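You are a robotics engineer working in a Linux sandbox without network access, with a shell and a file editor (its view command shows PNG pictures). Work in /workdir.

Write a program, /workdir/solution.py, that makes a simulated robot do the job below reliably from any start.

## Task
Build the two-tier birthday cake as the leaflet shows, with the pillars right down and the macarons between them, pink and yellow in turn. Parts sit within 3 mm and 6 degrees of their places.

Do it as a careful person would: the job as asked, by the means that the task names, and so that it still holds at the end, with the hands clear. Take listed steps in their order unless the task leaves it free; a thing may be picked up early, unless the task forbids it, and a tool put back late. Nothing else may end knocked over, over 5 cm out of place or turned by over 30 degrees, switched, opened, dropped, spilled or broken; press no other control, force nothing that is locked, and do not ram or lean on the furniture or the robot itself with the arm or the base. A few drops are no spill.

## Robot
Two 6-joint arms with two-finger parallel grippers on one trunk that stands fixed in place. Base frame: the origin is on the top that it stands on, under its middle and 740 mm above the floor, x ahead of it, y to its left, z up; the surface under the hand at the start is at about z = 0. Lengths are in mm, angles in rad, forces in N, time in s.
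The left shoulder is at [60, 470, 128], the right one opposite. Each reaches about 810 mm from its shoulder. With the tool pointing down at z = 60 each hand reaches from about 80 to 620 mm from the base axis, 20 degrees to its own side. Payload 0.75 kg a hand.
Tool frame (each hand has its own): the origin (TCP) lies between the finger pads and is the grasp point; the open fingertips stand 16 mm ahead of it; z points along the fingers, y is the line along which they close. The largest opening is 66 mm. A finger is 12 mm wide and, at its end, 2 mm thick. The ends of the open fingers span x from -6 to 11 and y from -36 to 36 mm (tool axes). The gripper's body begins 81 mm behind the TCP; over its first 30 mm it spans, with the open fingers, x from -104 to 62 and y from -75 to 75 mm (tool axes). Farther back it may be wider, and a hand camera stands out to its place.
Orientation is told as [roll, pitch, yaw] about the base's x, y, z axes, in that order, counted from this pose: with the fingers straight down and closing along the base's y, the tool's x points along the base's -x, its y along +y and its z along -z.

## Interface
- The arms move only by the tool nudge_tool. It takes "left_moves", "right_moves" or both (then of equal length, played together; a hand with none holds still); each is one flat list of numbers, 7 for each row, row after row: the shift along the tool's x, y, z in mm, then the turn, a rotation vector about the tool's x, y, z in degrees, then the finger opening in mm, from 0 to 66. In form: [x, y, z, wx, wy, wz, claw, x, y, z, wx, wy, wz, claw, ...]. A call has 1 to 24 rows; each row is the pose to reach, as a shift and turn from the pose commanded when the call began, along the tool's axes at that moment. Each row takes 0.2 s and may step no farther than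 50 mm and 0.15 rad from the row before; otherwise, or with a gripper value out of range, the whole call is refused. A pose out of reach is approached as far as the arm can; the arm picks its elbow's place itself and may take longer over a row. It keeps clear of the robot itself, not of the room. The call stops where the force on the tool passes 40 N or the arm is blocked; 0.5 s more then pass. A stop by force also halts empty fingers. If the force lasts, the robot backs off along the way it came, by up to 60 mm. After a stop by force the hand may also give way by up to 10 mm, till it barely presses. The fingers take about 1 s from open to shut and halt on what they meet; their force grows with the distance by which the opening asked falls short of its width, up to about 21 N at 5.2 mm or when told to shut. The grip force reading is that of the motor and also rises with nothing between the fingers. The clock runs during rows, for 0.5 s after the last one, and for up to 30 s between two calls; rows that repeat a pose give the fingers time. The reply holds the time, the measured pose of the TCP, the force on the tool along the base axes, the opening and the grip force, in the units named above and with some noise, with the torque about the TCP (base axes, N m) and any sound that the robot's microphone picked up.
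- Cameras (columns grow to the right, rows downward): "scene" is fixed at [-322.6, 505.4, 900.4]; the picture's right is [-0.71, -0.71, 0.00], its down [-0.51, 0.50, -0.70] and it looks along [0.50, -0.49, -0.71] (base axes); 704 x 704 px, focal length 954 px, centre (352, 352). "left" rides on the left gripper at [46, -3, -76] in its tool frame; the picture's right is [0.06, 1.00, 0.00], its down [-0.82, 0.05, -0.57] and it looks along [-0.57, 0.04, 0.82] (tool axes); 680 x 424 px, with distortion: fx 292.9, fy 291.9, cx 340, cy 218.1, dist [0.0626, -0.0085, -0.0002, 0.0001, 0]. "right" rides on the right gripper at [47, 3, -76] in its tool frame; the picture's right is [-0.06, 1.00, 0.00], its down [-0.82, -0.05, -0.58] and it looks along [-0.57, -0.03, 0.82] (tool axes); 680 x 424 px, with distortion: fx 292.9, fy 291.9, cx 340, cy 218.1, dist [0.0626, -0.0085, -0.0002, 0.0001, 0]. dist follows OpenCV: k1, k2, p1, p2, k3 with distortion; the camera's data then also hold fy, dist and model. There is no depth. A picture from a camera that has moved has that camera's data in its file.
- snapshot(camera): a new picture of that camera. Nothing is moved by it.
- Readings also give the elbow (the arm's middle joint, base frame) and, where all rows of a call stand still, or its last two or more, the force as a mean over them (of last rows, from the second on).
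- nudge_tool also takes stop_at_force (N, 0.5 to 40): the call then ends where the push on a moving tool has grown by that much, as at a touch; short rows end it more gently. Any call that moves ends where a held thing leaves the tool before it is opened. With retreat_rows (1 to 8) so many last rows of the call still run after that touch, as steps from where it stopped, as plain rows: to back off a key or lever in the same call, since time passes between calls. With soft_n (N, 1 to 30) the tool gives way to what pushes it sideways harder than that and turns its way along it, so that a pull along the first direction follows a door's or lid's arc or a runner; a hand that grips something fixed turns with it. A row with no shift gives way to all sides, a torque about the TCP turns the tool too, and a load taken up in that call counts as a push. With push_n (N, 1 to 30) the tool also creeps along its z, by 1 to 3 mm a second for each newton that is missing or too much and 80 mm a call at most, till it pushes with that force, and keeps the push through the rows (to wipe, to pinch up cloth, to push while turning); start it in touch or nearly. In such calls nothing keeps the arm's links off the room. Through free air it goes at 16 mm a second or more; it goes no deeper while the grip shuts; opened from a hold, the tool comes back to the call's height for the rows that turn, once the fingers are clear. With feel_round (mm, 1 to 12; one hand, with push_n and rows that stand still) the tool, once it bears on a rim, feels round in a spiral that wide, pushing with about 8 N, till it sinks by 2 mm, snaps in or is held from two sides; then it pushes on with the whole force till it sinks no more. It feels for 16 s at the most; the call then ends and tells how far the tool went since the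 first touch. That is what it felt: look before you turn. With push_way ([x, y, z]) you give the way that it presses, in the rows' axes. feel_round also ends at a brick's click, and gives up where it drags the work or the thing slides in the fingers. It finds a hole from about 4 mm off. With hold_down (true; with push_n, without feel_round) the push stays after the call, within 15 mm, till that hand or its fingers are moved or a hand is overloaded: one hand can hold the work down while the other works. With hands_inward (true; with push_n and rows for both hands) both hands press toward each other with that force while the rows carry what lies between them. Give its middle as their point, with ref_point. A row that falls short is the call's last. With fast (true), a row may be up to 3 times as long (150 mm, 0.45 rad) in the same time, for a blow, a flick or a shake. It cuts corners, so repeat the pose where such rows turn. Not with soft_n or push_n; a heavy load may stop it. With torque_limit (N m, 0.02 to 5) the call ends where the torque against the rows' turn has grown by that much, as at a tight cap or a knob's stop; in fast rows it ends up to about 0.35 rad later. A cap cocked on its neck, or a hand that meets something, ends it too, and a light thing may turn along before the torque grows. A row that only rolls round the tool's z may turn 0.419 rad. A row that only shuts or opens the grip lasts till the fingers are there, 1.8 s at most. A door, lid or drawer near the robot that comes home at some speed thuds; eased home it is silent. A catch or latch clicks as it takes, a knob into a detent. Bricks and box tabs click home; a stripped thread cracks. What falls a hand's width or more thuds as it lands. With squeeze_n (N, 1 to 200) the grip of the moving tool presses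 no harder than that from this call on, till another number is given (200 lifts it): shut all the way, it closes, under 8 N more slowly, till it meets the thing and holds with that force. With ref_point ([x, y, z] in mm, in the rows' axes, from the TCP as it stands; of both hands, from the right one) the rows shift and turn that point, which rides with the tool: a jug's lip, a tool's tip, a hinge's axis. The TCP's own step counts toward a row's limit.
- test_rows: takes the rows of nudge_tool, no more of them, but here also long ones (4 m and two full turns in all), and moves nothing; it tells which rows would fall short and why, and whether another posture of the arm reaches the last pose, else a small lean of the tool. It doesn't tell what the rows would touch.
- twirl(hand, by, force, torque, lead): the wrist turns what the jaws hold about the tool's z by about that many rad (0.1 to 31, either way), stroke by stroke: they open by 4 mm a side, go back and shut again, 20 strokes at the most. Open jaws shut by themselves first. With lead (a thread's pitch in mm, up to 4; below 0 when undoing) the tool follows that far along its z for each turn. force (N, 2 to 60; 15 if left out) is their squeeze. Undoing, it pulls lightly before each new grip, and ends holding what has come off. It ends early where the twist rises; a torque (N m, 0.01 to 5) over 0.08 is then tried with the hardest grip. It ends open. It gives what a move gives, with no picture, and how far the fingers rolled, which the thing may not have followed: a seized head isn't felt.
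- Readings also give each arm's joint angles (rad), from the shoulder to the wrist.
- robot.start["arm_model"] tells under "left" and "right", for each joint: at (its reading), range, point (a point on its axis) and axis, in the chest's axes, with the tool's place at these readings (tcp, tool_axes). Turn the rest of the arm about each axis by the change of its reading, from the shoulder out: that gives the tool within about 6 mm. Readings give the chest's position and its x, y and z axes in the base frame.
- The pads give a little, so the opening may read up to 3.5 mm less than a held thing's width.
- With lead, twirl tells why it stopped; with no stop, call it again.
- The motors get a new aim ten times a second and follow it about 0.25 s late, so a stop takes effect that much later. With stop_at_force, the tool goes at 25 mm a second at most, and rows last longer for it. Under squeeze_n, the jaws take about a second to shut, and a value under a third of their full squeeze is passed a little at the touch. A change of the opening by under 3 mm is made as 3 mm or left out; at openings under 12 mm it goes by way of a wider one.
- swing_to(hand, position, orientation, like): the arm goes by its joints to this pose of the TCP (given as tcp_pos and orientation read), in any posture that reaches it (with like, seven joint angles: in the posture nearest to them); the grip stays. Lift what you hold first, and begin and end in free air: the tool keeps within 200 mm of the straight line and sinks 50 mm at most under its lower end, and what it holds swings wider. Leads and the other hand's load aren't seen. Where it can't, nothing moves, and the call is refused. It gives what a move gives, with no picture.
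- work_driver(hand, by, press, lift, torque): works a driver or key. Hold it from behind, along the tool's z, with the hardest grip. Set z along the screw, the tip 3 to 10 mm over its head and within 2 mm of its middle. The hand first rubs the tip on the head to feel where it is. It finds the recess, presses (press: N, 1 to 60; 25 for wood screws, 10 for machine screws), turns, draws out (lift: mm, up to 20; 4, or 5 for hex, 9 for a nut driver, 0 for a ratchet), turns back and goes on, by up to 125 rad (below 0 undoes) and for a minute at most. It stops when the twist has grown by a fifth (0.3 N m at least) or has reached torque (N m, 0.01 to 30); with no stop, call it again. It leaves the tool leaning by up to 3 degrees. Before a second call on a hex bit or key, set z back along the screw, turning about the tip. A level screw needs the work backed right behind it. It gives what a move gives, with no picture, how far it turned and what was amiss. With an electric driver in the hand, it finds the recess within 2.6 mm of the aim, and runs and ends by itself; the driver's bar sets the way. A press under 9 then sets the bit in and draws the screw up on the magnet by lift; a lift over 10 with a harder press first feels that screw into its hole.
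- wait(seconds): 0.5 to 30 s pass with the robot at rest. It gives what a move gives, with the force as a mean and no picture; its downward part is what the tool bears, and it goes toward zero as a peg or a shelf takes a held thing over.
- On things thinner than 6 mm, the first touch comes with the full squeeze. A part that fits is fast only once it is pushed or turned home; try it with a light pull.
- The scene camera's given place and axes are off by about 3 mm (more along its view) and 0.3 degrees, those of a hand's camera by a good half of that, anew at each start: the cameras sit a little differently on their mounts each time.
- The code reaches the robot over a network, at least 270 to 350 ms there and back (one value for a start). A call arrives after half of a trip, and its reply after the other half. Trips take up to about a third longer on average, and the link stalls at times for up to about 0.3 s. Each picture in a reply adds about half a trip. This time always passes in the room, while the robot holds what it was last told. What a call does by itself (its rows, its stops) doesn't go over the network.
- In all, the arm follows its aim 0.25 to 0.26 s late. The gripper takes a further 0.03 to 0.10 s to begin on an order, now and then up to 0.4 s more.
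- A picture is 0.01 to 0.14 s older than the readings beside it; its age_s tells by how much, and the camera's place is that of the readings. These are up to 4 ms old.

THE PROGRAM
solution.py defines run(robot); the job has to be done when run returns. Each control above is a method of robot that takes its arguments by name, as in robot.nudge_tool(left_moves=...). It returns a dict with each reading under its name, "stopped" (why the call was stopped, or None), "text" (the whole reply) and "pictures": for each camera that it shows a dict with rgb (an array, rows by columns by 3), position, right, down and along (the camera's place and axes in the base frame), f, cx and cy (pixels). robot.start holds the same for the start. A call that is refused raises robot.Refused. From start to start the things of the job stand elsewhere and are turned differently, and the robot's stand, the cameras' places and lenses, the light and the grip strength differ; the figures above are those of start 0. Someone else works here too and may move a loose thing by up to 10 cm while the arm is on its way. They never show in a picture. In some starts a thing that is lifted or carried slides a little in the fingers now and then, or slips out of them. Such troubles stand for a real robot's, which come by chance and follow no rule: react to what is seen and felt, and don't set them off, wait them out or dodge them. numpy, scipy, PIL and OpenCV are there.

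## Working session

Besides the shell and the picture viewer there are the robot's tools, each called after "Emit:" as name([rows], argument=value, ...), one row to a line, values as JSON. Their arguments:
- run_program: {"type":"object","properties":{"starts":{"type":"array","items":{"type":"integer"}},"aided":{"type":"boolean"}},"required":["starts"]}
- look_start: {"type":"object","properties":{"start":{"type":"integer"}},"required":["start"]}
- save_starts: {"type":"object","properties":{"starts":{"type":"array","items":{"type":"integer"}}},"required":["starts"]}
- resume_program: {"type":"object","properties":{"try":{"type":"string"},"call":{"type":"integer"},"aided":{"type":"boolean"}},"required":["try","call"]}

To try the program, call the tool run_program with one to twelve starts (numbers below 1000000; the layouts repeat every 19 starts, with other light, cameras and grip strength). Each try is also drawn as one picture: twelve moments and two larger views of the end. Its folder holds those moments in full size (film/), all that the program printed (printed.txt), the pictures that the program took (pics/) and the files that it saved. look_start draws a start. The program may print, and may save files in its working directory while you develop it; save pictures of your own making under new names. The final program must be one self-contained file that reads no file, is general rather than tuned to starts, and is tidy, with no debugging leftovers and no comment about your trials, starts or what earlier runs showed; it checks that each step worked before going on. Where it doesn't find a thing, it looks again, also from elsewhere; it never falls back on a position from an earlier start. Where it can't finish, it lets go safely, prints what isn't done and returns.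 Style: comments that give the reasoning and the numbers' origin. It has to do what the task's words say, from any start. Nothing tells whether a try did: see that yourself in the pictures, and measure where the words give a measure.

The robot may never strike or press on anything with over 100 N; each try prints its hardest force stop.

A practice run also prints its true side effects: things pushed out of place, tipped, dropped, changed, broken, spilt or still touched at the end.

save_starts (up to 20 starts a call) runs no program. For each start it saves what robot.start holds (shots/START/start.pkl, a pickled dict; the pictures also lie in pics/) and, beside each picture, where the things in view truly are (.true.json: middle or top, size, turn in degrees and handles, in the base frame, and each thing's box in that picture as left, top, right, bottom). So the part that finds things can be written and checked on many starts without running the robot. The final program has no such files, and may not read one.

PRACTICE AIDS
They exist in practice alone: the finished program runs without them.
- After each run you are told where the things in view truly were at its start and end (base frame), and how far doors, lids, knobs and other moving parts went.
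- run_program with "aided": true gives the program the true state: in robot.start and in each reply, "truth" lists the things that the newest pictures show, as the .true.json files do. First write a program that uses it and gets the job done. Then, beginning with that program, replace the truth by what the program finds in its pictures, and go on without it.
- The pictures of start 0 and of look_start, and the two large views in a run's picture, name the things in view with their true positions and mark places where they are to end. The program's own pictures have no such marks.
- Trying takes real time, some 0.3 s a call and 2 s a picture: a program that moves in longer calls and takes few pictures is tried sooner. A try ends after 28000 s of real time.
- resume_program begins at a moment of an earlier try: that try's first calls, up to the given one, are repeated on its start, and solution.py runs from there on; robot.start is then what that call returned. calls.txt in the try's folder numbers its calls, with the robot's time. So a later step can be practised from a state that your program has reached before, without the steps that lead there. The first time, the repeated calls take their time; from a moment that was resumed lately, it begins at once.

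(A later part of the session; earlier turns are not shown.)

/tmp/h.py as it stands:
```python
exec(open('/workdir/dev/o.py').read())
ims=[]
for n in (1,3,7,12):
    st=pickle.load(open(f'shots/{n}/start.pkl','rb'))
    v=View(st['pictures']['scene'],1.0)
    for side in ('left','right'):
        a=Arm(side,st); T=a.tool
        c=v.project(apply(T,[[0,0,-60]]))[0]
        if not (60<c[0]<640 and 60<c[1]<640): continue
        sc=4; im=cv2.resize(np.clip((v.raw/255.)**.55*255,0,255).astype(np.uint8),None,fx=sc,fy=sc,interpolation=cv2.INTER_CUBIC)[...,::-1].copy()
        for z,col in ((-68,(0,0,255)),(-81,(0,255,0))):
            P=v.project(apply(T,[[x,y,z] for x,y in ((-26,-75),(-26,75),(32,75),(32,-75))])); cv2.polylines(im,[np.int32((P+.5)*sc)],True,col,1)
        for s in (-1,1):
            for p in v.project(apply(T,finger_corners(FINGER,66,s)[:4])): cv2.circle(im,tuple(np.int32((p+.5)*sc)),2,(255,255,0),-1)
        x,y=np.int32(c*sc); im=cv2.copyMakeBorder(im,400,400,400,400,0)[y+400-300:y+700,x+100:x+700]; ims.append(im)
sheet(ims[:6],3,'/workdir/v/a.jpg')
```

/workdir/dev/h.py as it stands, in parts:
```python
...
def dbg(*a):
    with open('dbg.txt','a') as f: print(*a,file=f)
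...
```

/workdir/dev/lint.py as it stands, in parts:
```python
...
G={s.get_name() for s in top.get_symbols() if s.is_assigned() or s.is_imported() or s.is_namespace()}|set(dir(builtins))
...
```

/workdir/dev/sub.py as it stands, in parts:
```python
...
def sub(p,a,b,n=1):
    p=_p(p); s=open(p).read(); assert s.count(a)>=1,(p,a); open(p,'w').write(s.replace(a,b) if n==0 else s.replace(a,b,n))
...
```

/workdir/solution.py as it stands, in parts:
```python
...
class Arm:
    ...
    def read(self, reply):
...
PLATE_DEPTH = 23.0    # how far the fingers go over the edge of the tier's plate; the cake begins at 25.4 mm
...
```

```bash
cd /workdir && sed -n 1740,2173p solution.py
```

```text
            self.grip(arm, WIDE_OPEN if thing.shape is TIER else opening)
            self.move(arm, backed(arm.tool, STAND_OFF), step=12.0)
            raise Trouble(f"the fingers did not get the {thing.shape.name}")
        # The pads have pushed it to their middle.
        local = inverse(arm.tool) @ thing.frame()
        aside = apply(local, apply(inverse(local), PAD) * UP)[1]
        thing.put(arm.tool @ shifted(local, [0, -aside, 0]), arm)
        arm.held, arm.hold = thing, (thing.local, AS_GRIPPED)

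    def let_go(self, arm, holder=None):
        """Opens the fingers and draws them back; the part stays with its new holder."""
        thing, arm.held = arm.held, None
        if thing.holder is arm:
            thing.put(thing.frame(), holder)
        self.grip(arm, thing.shape.width + PLAY)
        self.move(arm, backed(arm.tool, OFF_THE_PLATE if thing.shape is TIER else STAND_OFF), step=12.0)

    def note_slip(self, arm, views):
        """Tries whether the part fits the pictures clearly better at a clearly different spot in the fingers."""
        def trial(local, spread, reaches):
            tally = self.match(views, [in_hand(arm, local, spread)], reaches)
            for view in views:
                view.error.value = view.arm.bias.copy()
            count = sum(borne_out.sum() for _, borne_out in tally.values())
            return agreement(tally, thing), agreement(tally, thing) * np.sqrt(count)

        thing, (was, spread) = arm.held, arm.hold
        hinge, down = np.eye(3)[0 if thing.shape is TIER else 1], -arm.tool[2, :3] * [1, 0, 1]
        share, score = trial(was, spread, (8, 4, 2))
        found, points = (score, arm.hold), thing_balls(thing.shape)[:, :3]
        sights = np.array([unit(point - arm.camera[:3, 3]) for point in apply(was, points)])
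        for slide, away, swing, odds in SLIPS:
            if share < (0.6 if swing or away else 0.85):
                pivot = PAD + slide * down + away * unit(PAD - arm.camera[:3, 3])
                seen, score = trial(pose(pivot, turn(hinge * swing)) @ pose(-PAD) @ was, 2 * AS_SLIPPED, (24, 12, 4, 2))
                # A change along the line of sight hardly shows, and is too easily imagined.
                if np.linalg.norm(np.cross(apply(thing.local, points) - apply(was, points), sights), axis=1).mean() < 2.0:
                    seen, odds = 0, 0.58
                share, found = max(share, seen), best([found, (odds * score, (thing.local, AS_SLIPPED))])
        arm.hold = found[1]

    def gauge(self, arm, eyes, others=()):
        """Measures how a part sits in the fingers, along with other things that are in view."""
        thing, views = arm.held, [self.look(eye, arm) for eye in eyes]
        if not self.holds(arm, thing.shape):
            raise Trouble(f"the {thing.shape.name} has slipped out")
        self.note_slip(arm, views)
        tally = self.measure(views, [in_hand(arm, *arm.hold), *others])
        if thing.shape is TIER:       # it keeps sinking a little
            arm.hold = (thing.local, AS_SLIPPED)
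        if best_agreement(tally, thing) < 0.3:
            raise Trouble(f"the {thing.shape.name} is not to be seen in the fingers")
        return tally

    def pick(self, arm, thing, tool):
        shape, grip = thing.shape, inverse(thing.frame()) @ tool
        self.rest(self.other(arm))
        # The fingers open as wide as leaves them no less room outside than inside.
        room = self.room([thing])
        arm.opening = shape.width + max((18, 14, PLAY), key=lambda play: min(
            play / 2, room.gap(moved(raised(tool), hand_balls(shape.width + play))) + 1))
        self.travel(arm, backed(tool, LOOK_OFF))
        self.close_in(arm, thing, grip, (LOOK_OFF, STAND_OFF, 14.0), [arm])
        rise = 12 if is_lying(thing.frame()) or not shape.spike else shape.spike + 14
        self.shut_on(arm, thing, FULL_SQUEEZE if shape in RODS else MACARON_SQUEEZE)
        if not self.move(arm, shifted(arm.tool, UP * rise), step=10.0):
            raise Trouble(f"the {shape.name} did not come up")
        self.gauge(arm, [arm])

    def pick_tier(self, seat):
        tier = self.tier
        if tier not in self.things or self.cake not in self.things:
            raise Trouble("a cake is not to be seen")
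        room = self.room([tier])
        choices = [(best_carrying(arm, room, tier.frame(), seat), arm) for arm in self.arms]
        (_, grip), arm = max(choices, key=lambda choice: choice[0][0] - 0.005 * length(choice[1].shoulder - tier.place))
        if grip is None:
            raise Trouble("neither hand can bring the top tier to its place")
        lift = lifting(tier.frame() @ grip)
        self.rest(self.other(arm))
        arm.opening = WIDE_OPEN
        self.travel(arm, backed(lift[0], 70))
        eyes = self.watch(arm, [lift[0], lift[-1]], tier.place + UP * 52, WIDE_VIEW)
        self.close_in(arm, tier, inverse(tier.frame()) @ lift[0], (70, OFF_THE_PLATE), eyes)
        self.lift = lifting(tier.frame() @ grip)
        self.lift_tier(arm)
        self.droop, arm.hold = 0.0, (inverse(grip), AS_SLIPPED)
        self.feel_droop(arm)
        self.gauge(arm, eyes)
        return arm

    def lift_tier(self, arm):
        """Takes the tier off its ring, from where the open fingers are around it."""
        # Closing fingers may jump on by 3 mm at the touch, which would crush a plate that lies flat in them. So they
        # first tip it up loosely; then such a jump only lifts its far side.
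        self.grip(arm, LOOSE_ON_PLATE, squeeze_n=LIFTING_SQUEEZE)
        self.move(arm, self.lift[1], step=3.0)
        self.shut_on(arm, self.tier, LIFTING_SQUEEZE)
        self.take(self.robot.wait(seconds=1.0))
        self.roll(arm, [2])
        # Now it pries at them with about 6.3 N. Under a limit near to that they neither close in nor yield to a jolt.
        self.grip(arm, 0, squeeze_n=CARRYING_SQUEEZE)
        self.roll(arm, [3])

    def roll(self, arm, stages):
        """Goes through stages of the tier's lift. Its rolling rim can pass for a slip, which stops a call."""
        for stage in stages:
            for _ in range(3):
                if self.move(arm, self.lift[stage], step=2.0):
                    break

    def feel_droop(self, arm):
        """Follows how the tier hangs in the fingers by how far it has pried them apart."""
        if droop_in(arm) > MOST_DROOP or not self.holds(arm, TIER):
            raise Trouble("the top tier is not held well")
        hinge = arm.tool[:3, :3].T @ np.cross(UP, arm.tool[:3, 2])
        arm.hold = (pose(PAD, turn(hinge * (droop_in(arm) - self.droop))) @ pose(-PAD) @ arm.hold[0], AS_SLIPPED)
        self.droop = droop_in(arm)
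        self.tier.put(arm.tool @ arm.hold[0], arm, CARRIED_SQUASH)

    def carry(self, arm, *corners):
        """Moves the tier a short way at a time, so that it is felt in time if it sags."""
        for corner in corners:
            start = arm.tool
            for part in np.linspace(0, 1, int(span(start, corner) / 80) + 2)[1:]:
                if not self.move(arm, between(start, corner, part), step=10.0):
                    raise Trouble(f"the {arm.side} arm was held up on its way")
                self.feel_droop(arm)

    def put_back(self, arm):
        """Undoes the tier's lift."""
        # It slides out by about 3 mm as it is lifted, and has to come down with all its sockets outside the ring.
        lift = self.lift = [backed(tool, 3) for tool in self.lift]
        if length((arm.tool - lift[-1])[:2, 3]) > 15:
            self.move(arm, *high_way(arm.tool, lift[-1], droop_in(arm)), step=8.0)
        self.roll(arm, (3, 2, 1))
        arm.held = None
        self.tier.put(shifted(self.riser.frame(), UP * RISER_TOP), squash=0.02)
        self.tier.may_lean = True       # the ring may have been dragged to under one of its sockets
        self.grip(arm, LOOSE_ON_PLATE)
        self.move(arm, lift[0], step=3.0)
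        self.grip(arm, WIDE_OPEN)
        # The lower finger has to be well clear of the plate, or it would drag it along.
        clear = shifted(lift[0], -1.5 * UP)
        self.settle(arm, clear, PAD, sideways=3.0, upright=1.0, tries=4)
        self.move(arm, backed(clear, 70), step=8.0)

    # Setting down

    def lay_aside(self, arm):
        """Lowers a part onto a free spot of the work top, so that it does not fall when let go."""
        if arm.keeps_level:
            return self.put_back(arm)
        thing, side, room, spots = arm.held, np.sign(arm.shoulder[1]), self.room(), []
        load = np.vstack([moved(thing.local, thing_balls(thing.shape)), hand_balls(thing.shape.width + PLAY)])
        for spin, lean in itertools.product(np.radians(range(-180, 180, 45)), np.radians((0, 25, 50, -25))):
            low = pose(axes=tool_axes(spin, lean))
            low = shifted(low, UP * (1 - (moved(low, load)[:, 2] - load[:, 3]).min()))
            for x, y in itertools.product(range(120, 421, 30), range(80, 411, 30)):
                tool = shifted(low, [x, side * y, 0])
                # The farther its middle is from other things and the lower, the less harm it does if it topples.
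                middle = apply(tool @ thing.local, UP * thing.shape.long / 2)
                spots.append((min(room.distances(middle[None]).min(), 130) - middle[2], tool))
        found = NONE
        for merit, tool in sorted(spots, key=lambda spot: -spot[0]):
            if merit > found[0] + ENOUGH_GAP / 2:
                fits = ease(arm, room, [(raised(tool), 40), (shifted(tool, 50 * UP), 40), (backed(tool, STAND_OFF), 40)])
                found = best([found, (merit + fits - ENOUGH_GAP, tool)])
        if found is NONE:
            raise Trouble(f"there is no place to lay the {thing.shape.name} aside")
        self.travel(arm, shifted(found[1], 50 * UP))
        self.move(arm, found[1], step=5.0)
        self.let_go(arm)

    def set_down(self, arm, base, seat):
        """Puts the held part into its seat, which is a pose in the frame of the base."""
        thing = arm.held
        shape = thing.shape
        if shape is TIER:
            frame = nearest(spun(shape, seat_on(base, seat)), thing.frame())
        else:
            frame = best_setting(arm, self.room(), shape, seat_on(base, seat), inverse(thing.local))[1]
        seat = seat @ inverse(seat_on(base, seat)) @ frame

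        def tool_at(rise):
            return shifted(seat_on(base, seat), UP * rise) @ inverse(thing.local)

        def miss():
            # The rods that are in the base help to tell where it is. They themselves stay as they were measured.
            marks = [rod.doubt([0.7, 0.7, 0.3, 0.01, 0.01, 0]) for rod in self.riders(base) if rod.shape in RODS]
            tally = self.gauge(arm, eyes, [on_top(base, 2.0, 0.005), *marks])
            for rod in marks:
                rod.error.value[:] = 0
            if best_agreement(tally, base) < BORNE_OUT:
                raise Trouble(f"the {base.shape.name} is not where it was")
            return mismatch(thing, thing.frame(), seat_on(base, seat))

        if shape is TIER:
            self.rest(self.other(arm), priority=False)
            self.carry(arm, *high_way(arm.tool, tool_at(shape.spike + HOVER), self.droop))
            self.carry(arm, tool_at(shape.spike + HOVER))
        else:
            # The large cake may have been moved; that is seen from above all that stands on it.
            if base is self.cake and self.try_travel(arm, tool_at(shape.spike + LOOK_OFF)):
                tally = self.match([self.look(arm, arm)], [on_top(base, 3.0, 0.005)], (12, 7, 4, 2))
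                base.error.value[:] = 0
                if agreement(tally, base, BORNE_OUT) < 0.2:
                    raise Trouble("the large cake is not where it was")
            self.travel(arm, tool_at(shape.spike + HOVER))
        rim = apply(frame, UP * shape.spike)
        if shape in RODS:
            targets = rim + np.outer([2, 7, 12, 22, 30], UP)
        else:
            targets = rim + (ring(60, 25, 8) if shape is TIER else ring(18, 12, 12))
        tools = [tool_at(shape.spike + 3), tool_at(0), backed(tool_at(0), STAND_OFF)]
        eyes = self.watch(arm, tools, targets, WIDE_VIEW if shape is TIER else NEAR_VIEW)
        miss()
        # Each small move ends a little differently, so what is not good enough is tried again.
        misses = 0
        for attempt in range(8):
            if misses > 2:
                raise Trouble(f"the {shape.name} does not go into its place")
            over = tool_at(shape.spike + (3.5 if shape.spike else 2.5))
            self.move(arm, over, step=6.0)
            self.settle(arm, over, thing.local[:3, 3], tries=3)
            sideways, rise, angle = miss()
            tip = length((thing.place - seat_on(base, seat)[:3, 3])[:2]) if shape.spike else sideways
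            if tip > 0.9 + 0.15 * attempt or angle > 2.0 + 0.2 * attempt:
                continue
            # The cake is never pressed: parts are let go just over their seat, and settle by their weight.
            if self.lower(arm, tool_at) if shape.spike else rise < 4.5:
                if shape is not TIER or miss()[1] < 3.5:
                    break
            if shape.spike:       # it was held up, so it is not quite where it was thought to be
                arm.hold, misses = (thing.local, AS_SLIPPED), misses + 1
        else:
            raise Trouble(f"the {shape.name} could not be aimed at its place")
        self.let_go(arm, base)
        thing.put(nearest(spun(shape, seat_on(base, seat)), base.frame()), base, 0.02 * (shape is TIER))
        self.check_seats([self.look(eye) for eye in eyes], base, [thing])

    def lower(self, arm, tool_at):
        """Goes down in stages, short ones at first. The arm gives about 1 mm for each newton, so it lags
        where the part is held up, well before that dents the cake; then it goes back."""
        spike = arm.held.shape.spike
        for rise in [spike - way for way in (5, 9, 13, 28, 43) if way < spike - 2] + [1.0]:
            free = self.move(arm, tool_at(rise), step=4.0)
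            if not free or arm.tool[2, 3] - tool_at(rise)[2, 3] > 4.0:
                self.move(arm, tool_at(spike + 6), step=5.0)
                return False
        return True

    def check_seats(self, views, base, things):
        """Measures how parts sit in their base. One that is not there is no longer known."""
        for thing in things:
            thing.doubt([2, 2, 2, 0.04, 0.04, 0.06 * (thing.shape.spin > 15)], pivot=UP * thing.shape.spike)
        tally = self.measure(views, [on_top(base, 1.5, 0.005), *things])
        for thing in things:
            if best_agreement(tally, thing, BORNE_OUT) < 0.3:
                raise Trouble(f"a {thing.shape.name} is not where it was put")


# ------------------------------------------------------------------------------------------------
# The job
# ------------------------------------------------------------------------------------------------

SETBACKS = 14
STOPOVER = 5.0        # mm of clearance that it is worth to set a part down twice
# A part may be 3 mm and 6 degrees off. At first only two thirds of that is let pass, since the
# measuring errs too; a part that has been set more than once has to pass with more.
LEEWAYS = (0.66, 0.66, 0.8, 0.9, 1.0)


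class Step:
    """One part of the leaflet's steps: what goes where on which cake."""

    def __init__(self, shape, base, place, spin=0.0):
        self.shape, self.base, self.seat = shape, base, pose(place - UP * shape.spike, about_z(spin))
        self.part, self.tries = None, 0

    @property
    def done(self):
        if self.part is None or self.part.holder is not self.base:
            return False
        sideways, rise, angle = mismatch(self.part, self.part.frame(), seat_on(self.base, self.seat))
        leeway = LEEWAYS[min(self.tries, len(LEEWAYS) - 1)]
        # A part in a hole, or on the pillars, can only be right or far off; a macaron can lie anywhere.
        if self.shape.spike:
            return max(sideways, rise) < 5 and angle < 6 * max(leeway, self.shape is not STAR)
        return sideways < 3 * leeway and rise < 5 and angle < 6


class Builder(Handler):
    def __init__(self, robot):
        super().__init__(robot)
        self.steps, self.step = [], None
        self.setbacks = []       # the step at which each of them came

    def read_leaflet(self):
        """Pillars, macarons, top tier, star, candles. Of like parts the far ones go first, while the way is free."""
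        def far_first(places, arm):
            return sorted(places, key=lambda place: -length(apply(self.cake.frame(), place) - arm.shoulder))

        steps = [Step(PILLAR, self.cake, hole) for hole in far_first(PILLAR_HOLES, self.left)]
        for place in far_first(ring(MACARON_RING, CAKE_TOP, 4), self.right):
            steps.append(Step(MACARONS["pink" if abs(place[1]) > 1 else "yellow"], self.cake, place))
        steps.append(Step(TIER, self.cake, UP * (CAKE_TOP - PILLAR.spike + PILLAR.long + TIER.spike)))
        steps.append(Step(STAR, self.tier, STAR_HOLE, np.pi / 2))
        return steps + [Step(CANDLE, self.tier, CANDLE_HOLES[k]) for k in (0, 3, 1, 2)]

    def next_step(self):
        """The first that is not done. What is under the top tier is out of reach once that is on."""
        if any(arm.held for arm in self.arms):
            return self.step
        steps = [step for step in self.steps if step.base is self.tier or self.tier.holder is not self.cake]
        return next((step for step in steps if not step.done and step.tries <= len(LEEWAYS)), None)

    def stopovers(self, step):
        """Where a part can wait for another grip: the star turned in its hole, other parts in a free seat."""
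        if step.shape is STAR:
            return [step.seat @ pose(axes=about_z(spin)) for spin in np.radians([90, 60, 120, 30, 150])]
        return [other.seat for other in self.steps if other.shape is step.shape and other is not step and not other.done]

    def plan(self, step):
        """The part, the arm, the tool's pose and the seat to go to: its own, or a stopover if that is much easier."""
        placed = [other.part for other in self.steps if other.done]
        parts = [thing for thing in self.things if thing.shape is step.shape and thing not in placed]
        if not parts or step.base not in self.things:
            raise Trouble(f"a {step.shape.name} or its place is not to be seen")
        # A part that is on the cake but not in its place would be in the way.
        parts = [part for part in parts if part.holder is step.base] or parts
        score, choice = self.choose_pick(parts, seat_on(step.base, step.seat))
        found = (score, choice and (*choice, step.seat))
        for seat in self.stopovers(step):
            if found[0] < ENOUGH_GAP - 2 - STOPOVER:
                waiting = Thing(step.shape, seat_on(step.base, seat), step.base)
                onward = self.choose_pick([waiting], seat_on(step.base, step.seat), found[0] + STOPOVER, parts)[0]
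                score, choice = self.choose_pick(parts, waiting.frame(), found[0] + STOPOVER) if onward > NONE[0] else NONE
                found = best([found, (min(score, onward) - STOPOVER, choice and (*choice, seat))])
        if found[1] is None:
            raise Trouble(f"neither hand can bring a {step.shape.name} to its place")
        return found[1]

    def do(self, step):
        arm, seat = next((arm for arm in self.arms if arm.held), None), step.seat
        if arm is None and step.shape is TIER:
            arm = self.pick_tier(seat_on(step.base, seat))
        elif arm is None:
            thing, arm, tool, seat = self.plan(step)
            self.pick(arm, thing, tool)
        if step.shape is not TIER:
            seats = (seat for seat in [seat, step.seat] + self.stopovers(step)
                     if best_setting(arm, self.room(), step.shape, seat_on(step.base, seat), inverse(arm.held.local)) is not NONE)
            seat = next(seats, None)
        if seat is None:
            self.lay_aside(arm)
            raise Trouble(f"the {step.shape.name} cannot be set down as it is held")
        for other in self.steps:
            other.part = arm.held if other is step else None if other.part is arm.held else other.part
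        self.set_down(arm, step.base, seat)
        step.tries += 1
        self.left.shunned, self.right.shunned = [], []

    def inspect(self, base):
        parts = [step.part for step in self.steps if step.base is base]
        top = base.place + UP * (CAKE_TOP + 60 if base is self.cake else TIER_TOP + 100)
        self.check_seats(self.circle(top, ((-0.8, 0.6), (0.8, 0.6)), (190, 240, 290)), base, [part for part in parts if part])

    def work(self):
        """Does the steps in their order, with a look at all that is done before the top tier and at the end."""
        inspected = False
        while True:
            self.step = step = self.next_step()
            if not inspected and (step is None or step.shape is TIER and self.tier.holder is None):
                self.inspect(self.tier if step is None else self.cake)
                inspected = True
            elif step is None:
                return
            else:
                self.do(step)
                inspected = False

    def recover(self):
        """After a setback: feels what the hands still hold, and looks at everything anew."""
        self.take(self.robot.wait(seconds=0.5))
        for arm in self.arms:
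            if arm.held and not self.holds(arm, arm.held.shape):
                self.things.remove(arm.held)
                arm.held.put(NOWHERE)
                arm.held = None
        for arm in self.arms:
            if arm.held and (self.setbacks.count(self.step) > 2 or droop_in(arm) > MOST_DROOP):
                self.lay_aside(arm)
            if not arm.held:
                self.rest(arm)
                arm.opening = WIDE_OPEN
        self.take_stock(self.survey())

    def build(self):
        while len(self.setbacks) < SETBACKS:
            try:
                if self.steps:
                    self.recover()
                else:
                    for arm in self.arms:
                        self.anchor(arm)
                    for arm in self.arms:
                        self.rest(arm)
                    self.get_bearings()
                    self.steps = self.read_leaflet()
                return self.work()
            except (Trouble, self.robot.Refused) as trouble:
                print(f"Setback: {trouble}")
                self.setbacks.append(self.step)
                for arm in self.arms:
                    arm.shunned.append(arm.tool)

    def leave(self):
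        """Lets go of what is still held, takes the hands away and tells what is not done."""
        for arm in self.arms:
            try:
                if arm.held:
                    self.lay_aside(arm)
                self.rest(arm)
            except (Trouble, self.robot.Refused) as trouble:
                print(f"The {arm.side} hand is not clear: {trouble}")
        undone = [step.shape.name for step in self.steps if not step.done] if self.steps else ["everything"]
        print("Not done: " + ", ".join(undone) if undone else "The cake is built.")


def run(robot):
    builder = Builder(robot)
    builder.build()
    builder.leave()
```

```bash
cd /workdir && ls dev shots | head -150; cat build.sh; cat dev/e40.py; cat dev/arg.txt; ls runs/078_start130 runs/078_start130/film | head -40
```

```text
dev:
a1.py
a10.py
a11.py
a12.py
a13.py
a14.py
a15.py
a16.py
a17.py
a18.py
a19.py
a2.py
a20.py
a3.py
a4.py
a5.py
a6.py
a60.py
a7.py
a8.py
a9.py
ana.py
arg.txt
b1.py
b2.py
b3.py
b4.py
b5.py
b6.py
b7.py
b8.py
bench.py
bshow.py
c1.py
c2.py
cb.py
crop.py
cyc.py
cyc2.py
dry.py
dry2.py
dry3.py
dry4.py
dry5.py
dry6.py
dry7.py
dry8.py
dry_041.txt
dry_a.txt
dry_b.txt
dv.py
e1.py
e10.py
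e11.py
e12.py
e2.py
e20.py
e21.py
e22.py
e23.py
e24.py
e25.py
e26.py
e27.py
e28.py
e29.py
e3.py
e30.py
e31.py
e32.py
e33.py
e34.py
e35.py
e36.py
e37.py
e38.py
e39.py
e4.py
e40.py
e5.py
e6.py
e7.py
e8.py
e9.py
f1.py
f2.py
f3.py
f4.py
f5.py
f6.py
f7.py
f8.py
fits.py
full.py
g1.py
g2.py
h.py
h1.py
h2.py
h3.py
h4.py
lay.py
lint.py
meas.py
mont.py
o.py
res.py
resid.py
resume.txt
show.sh
solution_078.py
sq.sh
src_031
src_032
src_033
src_035
src_041
src_049
src_064
src_067
src_071
src_078
sub.py
sv.py
t0.py
t1.py
t2.py
tlog.py
tr.py
verdict.py
w.py
w1.py
w2.py
xlib.py

shots:
0
1
10
11
12
13
14
15
16
17
18
2
3
#!/bin/sh
# build.sh            -> final solution.py from src (dbg lines stripped)
# build.sh dev/x.py   -> src + dev harness + experiment
cd /workdir
if [ -z "$1" ]; then cat src/*.py | grep -v '^ *dbg(' > solution.py; else cat src/*.py dev/h.py "$@" > solution.py; fi
python3 -c "import ast;ast.parse(open('/workdir/solution.py').read())" && wc -l solution.py
def run(robot):
    R=Spy(robot); S=Builder(R); start=int(os.getcwd().split('start')[-1])
    take=S.take; trace=[]; lim=[0]
    nudge=R.__getattr__('nudge_tool')
    def nn(**k):
        if 'squeeze_n' in k: lim[0]=k['squeeze_n']
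        return nudge(**k)
    R.nudge_tool=nn
    def logged(reply):
        out=take(reply)
        for a in S.arms:
            if a.opening<20: trace.append('%s%s:%.1f/%.1f%s'%('' if trace and trace[-1][1]==lim[0] else '|L%.1f '%lim[0],'%.0f'%a.tool[2,3],a.read_gap,a.squeeze,'!'*bool(reply['stopped']))); trace[-1]=(trace[-1],lim[0])
        return out
    S.take=logged
    def flush(tag): dbg('TRACE',tag,' '.join(t for t,_ in trace)); trace.clear()
    G=globals(); exec(open('/workdir/dev/arg.txt').read(),G,{'start':start,'G':G})
    rest=S.rest
    try:
        for arm in S.arms: S.anchor(arm)
        for arm in S.arms: S.rest(arm)
        for arm in S.arms: S.grip(arm,0); dbg('strength',arm.side,arm.squeeze); S.grip(arm,66)
        trace.clear()
        S.get_bearings(); S.steps=S.read_leaflet(); S.step=step=S.steps[8]
        for trial in range(TRIALS):
            dbg('TRIAL',trial); G.update(VARIANT(start,trial)); G['OFF_THE_PLATE']=PLATE_DEPTH+7
            try:
                seat=seat_on(step.base,step.seat); arm=S.pick_tier(seat); t=R.truth['small white cake'][0]; flush('pick %s t%d'%('/'.join('%g'%v for v in VARIANT(start,trial).values()),t['tilt'])); gap=arm.read_gap
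                S.rest=lambda *a,**k: None
                S.carry(arm,*high_way(arm.tool,goal:=shifted(nearest(spun(TIER,seat),S.tier.frame()),UP*22)@inverse(S.tier.local),S.droop)); S.carry(arm,goal); S.move(arm,shifted(goal,-UP*10),step=6.); S.move(arm,shifted(goal,-UP*20),step=4.); S.gauge(arm,[arm]); dbg('TRACE tilt',R.truth['small white cake'][0]['tilt']); flush('carried'); S.put_back(arm); flush('back')
                if gap<8: break
            except Trouble as t:
                flush('trouble'); dbg('!!! SETBACK',trial,t); S.rest=rest
                S.recover()
                for arm in S.arms:
                    if arm.held: S.put_back(arm); S.recover()
            if time.time()-T0>LIMIT: break
        S.rest=rest; S.recover(); dbg('TRACE squash %.3f'%S.tier.error.value[6])
    except Exception: dbg(traceback.format_exc()); print(traceback.format_exc()[-500:])
    dbg('END call',R.n,'t',R.t,keep(S))
G['TRIALS']=2; G['LIMIT']=700
G['VARIANT']=lambda start,trial: dict(PLATE_DEPTH=(23,24)[(start+trial)%2])
runs/078_start130:
calls.txt
film
film.png
pics
printed.txt
solution.py

runs/078_start130/film:
00_0s.png
01_41s.png
02_79s.png
03_149s.png
04_213s.png
05_267s.png
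06_370s.png
07_458s.png
08_631s.png
09_868s.png
10_967s.png
11_1104s.png
```

View /workdir/start0/pics/000_scene.png

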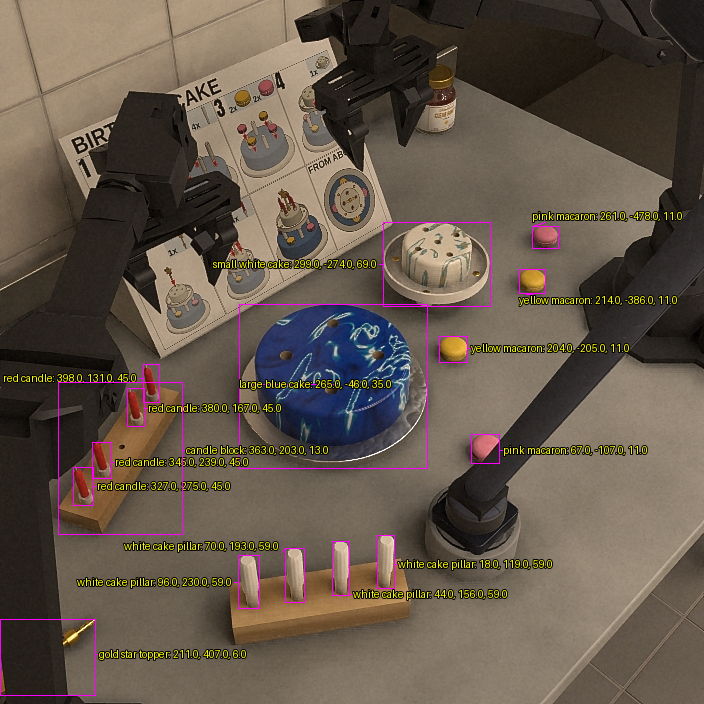

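```bash
cd /workdir && cat dev/sub.py && head -12 src/10_geo.py && grep -n "except Trouble as trouble" -A3 src/50_moves.py && tail -c 200 src/60_find.py | cat -A | tail -4 && grep -n "best = 1" -B2 -A6 src/30_vision.py; cat dev/tr.py; cat dev/lint.py
```

```text
import glob
def _p(p): return '/workdir/'+p if '/' in p else glob.glob('/workdir/src/'+p+'*')[0]
def sub(p,a,b,n=1):
    p=_p(p); s=open(p).read(); assert s.count(a)>=1,(p,a); open(p,'w').write(s.replace(a,b) if n==0 else s.replace(a,b,n))
def cut(p,a,b,new):
    """replace from the start of a up to (not including) b; b=None means to the end"""
    p=_p(p); s=open(p).read(); i=s.index(a); j=len(s) if b is None else s.index(b,i); open(p,'w').write(s[:i]+new+s[j:])
import copy
import itertools

import cv2
import numpy as np
from scipy.spatial.distance import cdist
from scipy.spatial.transform import Rotation

# ------------------------------------------------------------------------------------------------
# Geometry. A pose is a 4 x 4 matrix; lengths are in mm.
# ------------------------------------------------------------------------------------------------

136:        except Trouble as trouble:
137-            dbg('   (no travel)', trouble)
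138-            return False
139-        return True
 (16, 10, 6, 4, 2), calibrations)$
        dbg('bearings', record(self, views, things), np.sqrt(np.mean([v.error.value ** 2 for v in views], 0)) * [1, 1, 1, 57, 57, 57])$
        self.take_stock(views)$
282-    votes = np.take_along_axis(spread, np.int32(np.round(2 * shifts)) + 3 * reach, axis=1).sum(axis=0)
283-    favour = 0.25 + np.exp(-((ways[6:-6] - shifts[:, votes.argmax(), None]) / (1 + reach / 5)) ** 2)
284:    best = 1 + (score * favour)[:, 1:-1].argmax(axis=1)
285-    rows = np.arange(len(best))
286-    before, peak, after = slope[rows, best - 1], slope[rows, best], slope[rows, best + 1]
287-    way = ways[6:-6][best] + 0.25 * np.clip((before - after) / np.minimum(before - 2 * peak + after, -1e-6), -1, 1)
288-    return pixels + normals * way[:, None], score[rows, best] > 0.2
289-
290-
import sys,re,glob
for d in sorted(glob.glob('/workdir/runs/%s_*'%sys.argv[1])):
    L=open(d+'/dbg.txt').read().split('\n'); print('##',d[-3:],[l.split()[-1] for l in L if l.startswith('strength right')]); n=0
    for l in L:
        if 'SETBACK' in l: print('  ',l)
        if not l.startswith('TRACE'): continue
        w=re.sub(r'\b\d+:','',l).replace('|L','L').replace('.0,',',').replace('.0]',']').split()[1:]
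        if w[0]=='back': print('   back',' '.join(w[-2:]))
        elif w[0]=='carry': print('   carry',w[-1])
        elif w[0]=='cyc':
            n+=1
            if n<=int(sys.argv[2]): print('   ',' '.join(w[2:]))
        else: print('  ',' '.join(w))
        if n>=int(sys.argv[2]) and len(sys.argv)>3: break
import ast,builtins,symtable,sys,re
src=open('/workdir/solution.py').read(); top=symtable.symtable(src,'s','exec')
G={s.get_name() for s in top.get_symbols() if s.is_assigned() or s.is_imported() or s.is_namespace()}|set(dir(builtins))
def walk(t):
    for s in t.get_symbols():
        if s.is_global() and s.is_referenced() and s.get_name() not in G: print('undefined',s.get_name(),'in',t.get_name())
    for c in t.get_children(): walk(c)
walk(top)
for n in sorted(G-set(dir(builtins))):
    if len(re.findall(r'\b'+n+r'\b',src))<2 and n!='run': print('unused',n)
T=ast.parse(src); defs={n.name for n in ast.walk(T) if isinstance(n,ast.FunctionDef)}
stored={n.attr for n in ast.walk(T) if isinstance(n,ast.Attribute) and isinstance(n.ctx,ast.Store)}
for n in ast.walk(T):
    if isinstance(n,ast.Attribute) and isinstance(n.value,ast.Name) and n.value.id=='self' and n.attr not in defs|stored: print('attr?',n.attr,n.lineno)
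for d in defs:
    if len(re.findall(r'\b'+d+r'\b',src))<2 and not d.startswith('__') and d!='run': print('unused def',d)
```

```bash
cd /workdir && python3 - <<'EOF'
exec(open('/workdir/dev/sub.py').read())
sub('10_','import copy\n','''"""Builds the two-tier birthday cake: pillars, macarons, top tier, star and candles, in the leaflet's order.

The arms are centimetres from their readings, so all is done by the hands' cameras. They first find the things and
calibrate the arms on them. Then one hand carries each part while the other watches from the side, and the part is
lowered only when both see it over its seat. After a setback everything is looked for anew, and the work goes on.
"""

import copy
''')
sub('50_',"""        except Trouble as trouble:
            dbg('   (no travel)', trouble)
""","""        except Trouble:
            dbg('   (no travel)', __import__('sys').exc_info()[1])
""")
sub('30_',"""    best = 1 + (score * favour)[:, 1:-1].argmax(axis=1)
    rows = np.arange(len(best))
    before, peak, after = slope[rows, best - 1], slope[rows, best], slope[rows, best + 1]
    way = ways[6:-6][best] + 0.25 * np.clip((before - after) / np.minimum(before - 2 * peak + after, -1e-6), -1, 1)
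    return pixels + normals * way[:, None], score[rows, best] > 0.2
""","""    chosen = 1 + (score * favour)[:, 1:-1].argmax(axis=1)
    rows = np.arange(len(chosen))
    before, peak, after = slope[rows, chosen - 1], slope[rows, chosen], slope[rows, chosen + 1]
    way = ways[6:-6][chosen] + 0.25 * np.clip((before - after) / np.minimum(before - 2 * peak + after, -1e-6), -1, 1)
    return pixels + normals * way[:, None], score[rows, chosen] > 0.2
""")
open('/workdir/src/60_find.py','a').write('\n\n')
open('/workdir/dev/arg.txt','w').write("G['TRIALS']=2; G['LIMIT']=700\nG['VARIANT']=lambda start,trial: dict(PLATE_DEPTH=23)\n")
EOF
./build.sh && python3 dev/lint.py && diff solution.py dev/solution_078.py; python3 dev/tr.py 077 3 | cut -c1-260 | head -70; ./build.sh dev/e40.py
```

```text
2182 solution.py
1,7d0
< """Builds the two-tier birthday cake: pillars, macarons, top tier, star and candles, in the leaflet's order.
< 
< The arms are centimetres from their readings, so all is done by the hands' cameras. They first find the things and
< calibrate the arms on them. Then one hand carries each part while the other watches from the side, and the part is
< lowered only when both see it over its seat. After a setback everything is looked for anew, and the work goes on.
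< """
< 
728,732c721,725
<     chosen = 1 + (score * favour)[:, 1:-1].argmax(axis=1)
<     rows = np.arange(len(chosen))
<     before, peak, after = slope[rows, chosen - 1], slope[rows, chosen], slope[rows, chosen + 1]
<     way = ways[6:-6][chosen] + 0.25 * np.clip((before - after) / np.minimum(before - 2 * peak + after, -1e-6), -1, 1)
<     return pixels + normals * way[:, None], score[rows, chosen] > 0.2
---
>     best = 1 + (score * favour)[:, 1:-1].argmax(axis=1)
>     rows = np.arange(len(best))
>     before, peak, after = slope[rows, best - 1], slope[rows, best], slope[rows, best + 1]
>     way = ways[6:-6][best] + 0.25 * np.clip((before - after) / np.minimum(before - 2 * peak + after, -1e-6), -1, 1)
>     return pixels + normals * way[:, None], score[rows, best] > 0.2
1189c1182
<         except Trouble:
---
>         except Trouble as trouble:
1631,1632d1623
< 
< 
## 113 ['15.7']
   pick 24 t9 L5.2 18.3/0.8 18.3/0.6 13.0/5.2 12.2/3.9 13.6/6.6 L6.2 13.6/6.4 13.6/6.1
   tilt 0
   carried L6.2 13.6/6.7 13.6/6.6 13.6/6.1 13.6/6.1 13.6/6.5 13.6/6.5 13.6/6.5 13.6/6.4 13.6/6.0
   back 18.0/0.4 18.0/0.2
   pick 23 t10 L5.2 18.8/0.7 18.8/0.7 13.3/4.2 12.8/3.6 13.9/5.9 L6.2 13.9/6.0 13.9/6.7
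   tilt 1
   carried L6.2 13.9/6.1 13.9/6.3 13.9/5.8 13.9/6.4 14.2/6.9 14.2/6.7 14.2/6.7 14.2/7.1 14.2/6.4
   back 17.7/0.2 18.3/2.3
   squash 0.000
## 118 ['26.0']
   pick 23 t7 L5.2 17.4/0.3 17.4/0.6 12.0/3.8 12.0/3.7 12.8/6.3 L6.2 12.8/6.7 12.8/6.3
   tilt 1
   carried L6.2 12.8/6.2 12.8/6.2 12.8/6.3 12.8/6.3 12.8/6.4 12.8/6.4 12.8/6.2 12.8/6.6 12.8/6.7
   back 18.7/0.4 18.7/0.8
   pick 24 t4 L5.2 17.6/0.8 17.6/0.4 13.0/4.2 11.5/6.0 11.7/7.2 L6.2 11.7/6.6 11.7/7.3
   tilt 0
   carried L6.2 11.7/6.3 11.7/7.4 11.7/7.2 11.7/6.9 11.7/7.0 11.7/7.1 11.7/7.1 11.7/7.4 11.7/6.8
   back 17.9/0.9 17.9/0.7
   squash 0.007
## 119 ['16.1']
   pick 24 t5 L5.2 18.7/0.6 18.7/0.8 13.0/4.0 11.9/5.7 12.2/6.9 L6.2 12.2/6.8 12.2/7.6
   trouble L6.2 12.2/7.5 12.2/6.8 12.2/7.2 12.2/6.9 12.2/6.3 12.2/6.5 12.2/7.1 12.2/6.5 12.2/7.1
   !!! SETBACK 0 the top tier is not to be seen in the fingers
   pick 23 t6 L6.2 12.2/6.9 12.2/6.6 12.2/6.9 12.2/6.8 12.2/7.0 12.2/6.4 12.2/6.7 12.2/6.5 12.2/7.2 12.2/6.8 12.2/6.3 12.2/7.9 12.2/7.0 12.2/6.2 18.4/0.5 18.4/0.0 L5.2 19.8/0.5 19.8/0.4 13.0/3.8 11.9/5.0 12.6/6.3 L6.2 12.6/7.2 12.6/7.0
   tilt 1
   carried L6.2 12.6/7.2 12.6/6.5 12.6/6.4 12.6/6.9 12.6/7.1 12.6/7.1 12.6/6.9 12.6/6.8 12.6/7.0
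   back 18.0/0.6 18.4/1.3
   squash -0.004
## 120 ['18.9']
   pick 23 t7 L5.2 18.5/0.4 18.5/0.6 13.2/4.3 12.5/3.4 12.7/6.3 L6.2 12.7/6.4 13.0/6.1
   tilt 0
   carried L6.2 13.0/6.4 13.0/6.3 13.0/6.5 13.0/6.0 13.0/6.6 13.0/6.3 13.0/6.3 13.0/6.4 13.0/6.9
   back 17.8/0.6 17.8/0.3
   pick 24 t9 L5.2 38.6/0.3 19.4/0.6 13.2/4.9 12.5/3.5 13.7/5.8 L6.2 13.7/6.3 13.7/6.4
   trouble L6.2 13.7/6.2 13.7/5.8 13.7/6.4 13.7/6.0 13.7/5.9 13.7/5.8 13.7/6.5 13.7/6.1 13.7/6.5
   !!! SETBACK 1 the top tier is not to be seen in the fingers
   squash -0.002
## 121 ['25.5']
   pick 24 t5 L5.2 18.4/0.8 18.4/0.4 13.0/4.8 12.2/3.6 11.5/7.7 L6.2 11.5/7.4 11.5/7.6
   tilt 0
   carried L6.2 11.5/7.1 11.5/7.3 11.5/7.7 11.5/7.2 11.5/7.2 11.5/7.6 11.5/7.1 11.5/8.1 11.5/7.3
   back 18.0/0.8 18.0/0.5
   pick 23 t8 L5.2 17.6/0.4 17.6/0.8 11.9/5.0 11.5/3.9 12.6/6.9 L6.2 12.6/7.1 12.6/7.2
   tilt 0
   carried L6.2 12.6/7.2 12.6/7.2 12.6/7.5 12.6/7.8 12.6/7.3 12.6/6.7 12.6/7.0 12.6/7.2 12.6/7.1
   back 17.6/0.1 17.6/0.6
   squash 0.027
## 122 ['25.8']
   pick 23 t7 L5.2 19.4/0.4 19.4/0.3 13.6/3.1 12.2/4.2 13.0/6.8 L6.2 13.0/6.6 13.0/6.6
   tilt 0
   carried L6.2 13.0/6.7 13.0/6.3 13.0/6.7 13.0/6.7 13.0/6.5 13.0/6.9 13.0/6.5 13.0/6.3 13.0/7.0
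   back 18.0/0.4 18.3/2.1
   pick 24 t8 L5.2 17.4/0.7 17.4/0.4 12.8/4.9 12.5/3.9 13.3/6.7 L6.2 13.3/6.0 13.3/6.4
   tilt 0
   carried L6.2 13.3/6.3 13.3/6.1 13.3/6.7 13.3/6.2 13.3/6.4 13.3/6.8 13.3/6.3 13.3/6.2 13.3/6.6
   back 18.0/0.9 18.0/0.0
   squash -0.007
## 123 ['17.4']
   pick 24 t8 L5.2 18.2/0.7 18.2/1.2 12.7/4.3 12.2/3.2 13.3/6.0 L6.2 13.3/6.3 13.3/5.6
   tilt 0
   carried L6.2 13.3/6.4 13.3/6.5 13.3/6.6 13.3/6.1 13.4/5.9 13.4/6.6 13.3/6.2 13.4/6.3 13.4/7.2
   back 18.2/0.5 18.2/0.4
   pick 23 t10 L5.2 18.7/0.3 18.7/0.1 13.4/4.1 12.6/3.6 13.7/6.5 L6.2 13.7/6.8 13.8/6.6
   tilt 0
   carried L6.2 13.8/6.3 13.8/6.2 13.8/6.8 13.8/6.3 13.8/6.5 13.8/6.7 13.8/6.5 13.8/6.4 13.8/6.6
   back 18.5/0.5 18.5/0.4
   squash -0.000
## 124 ['25.7']
   pick 23 t7 L5.2 20.0/0.8 17.2/0.8 12.4/4.0 12.0/3.8 12.8/6.2 L6.2 12.8/6.4 12.8/5.9
2354 solution.py
```

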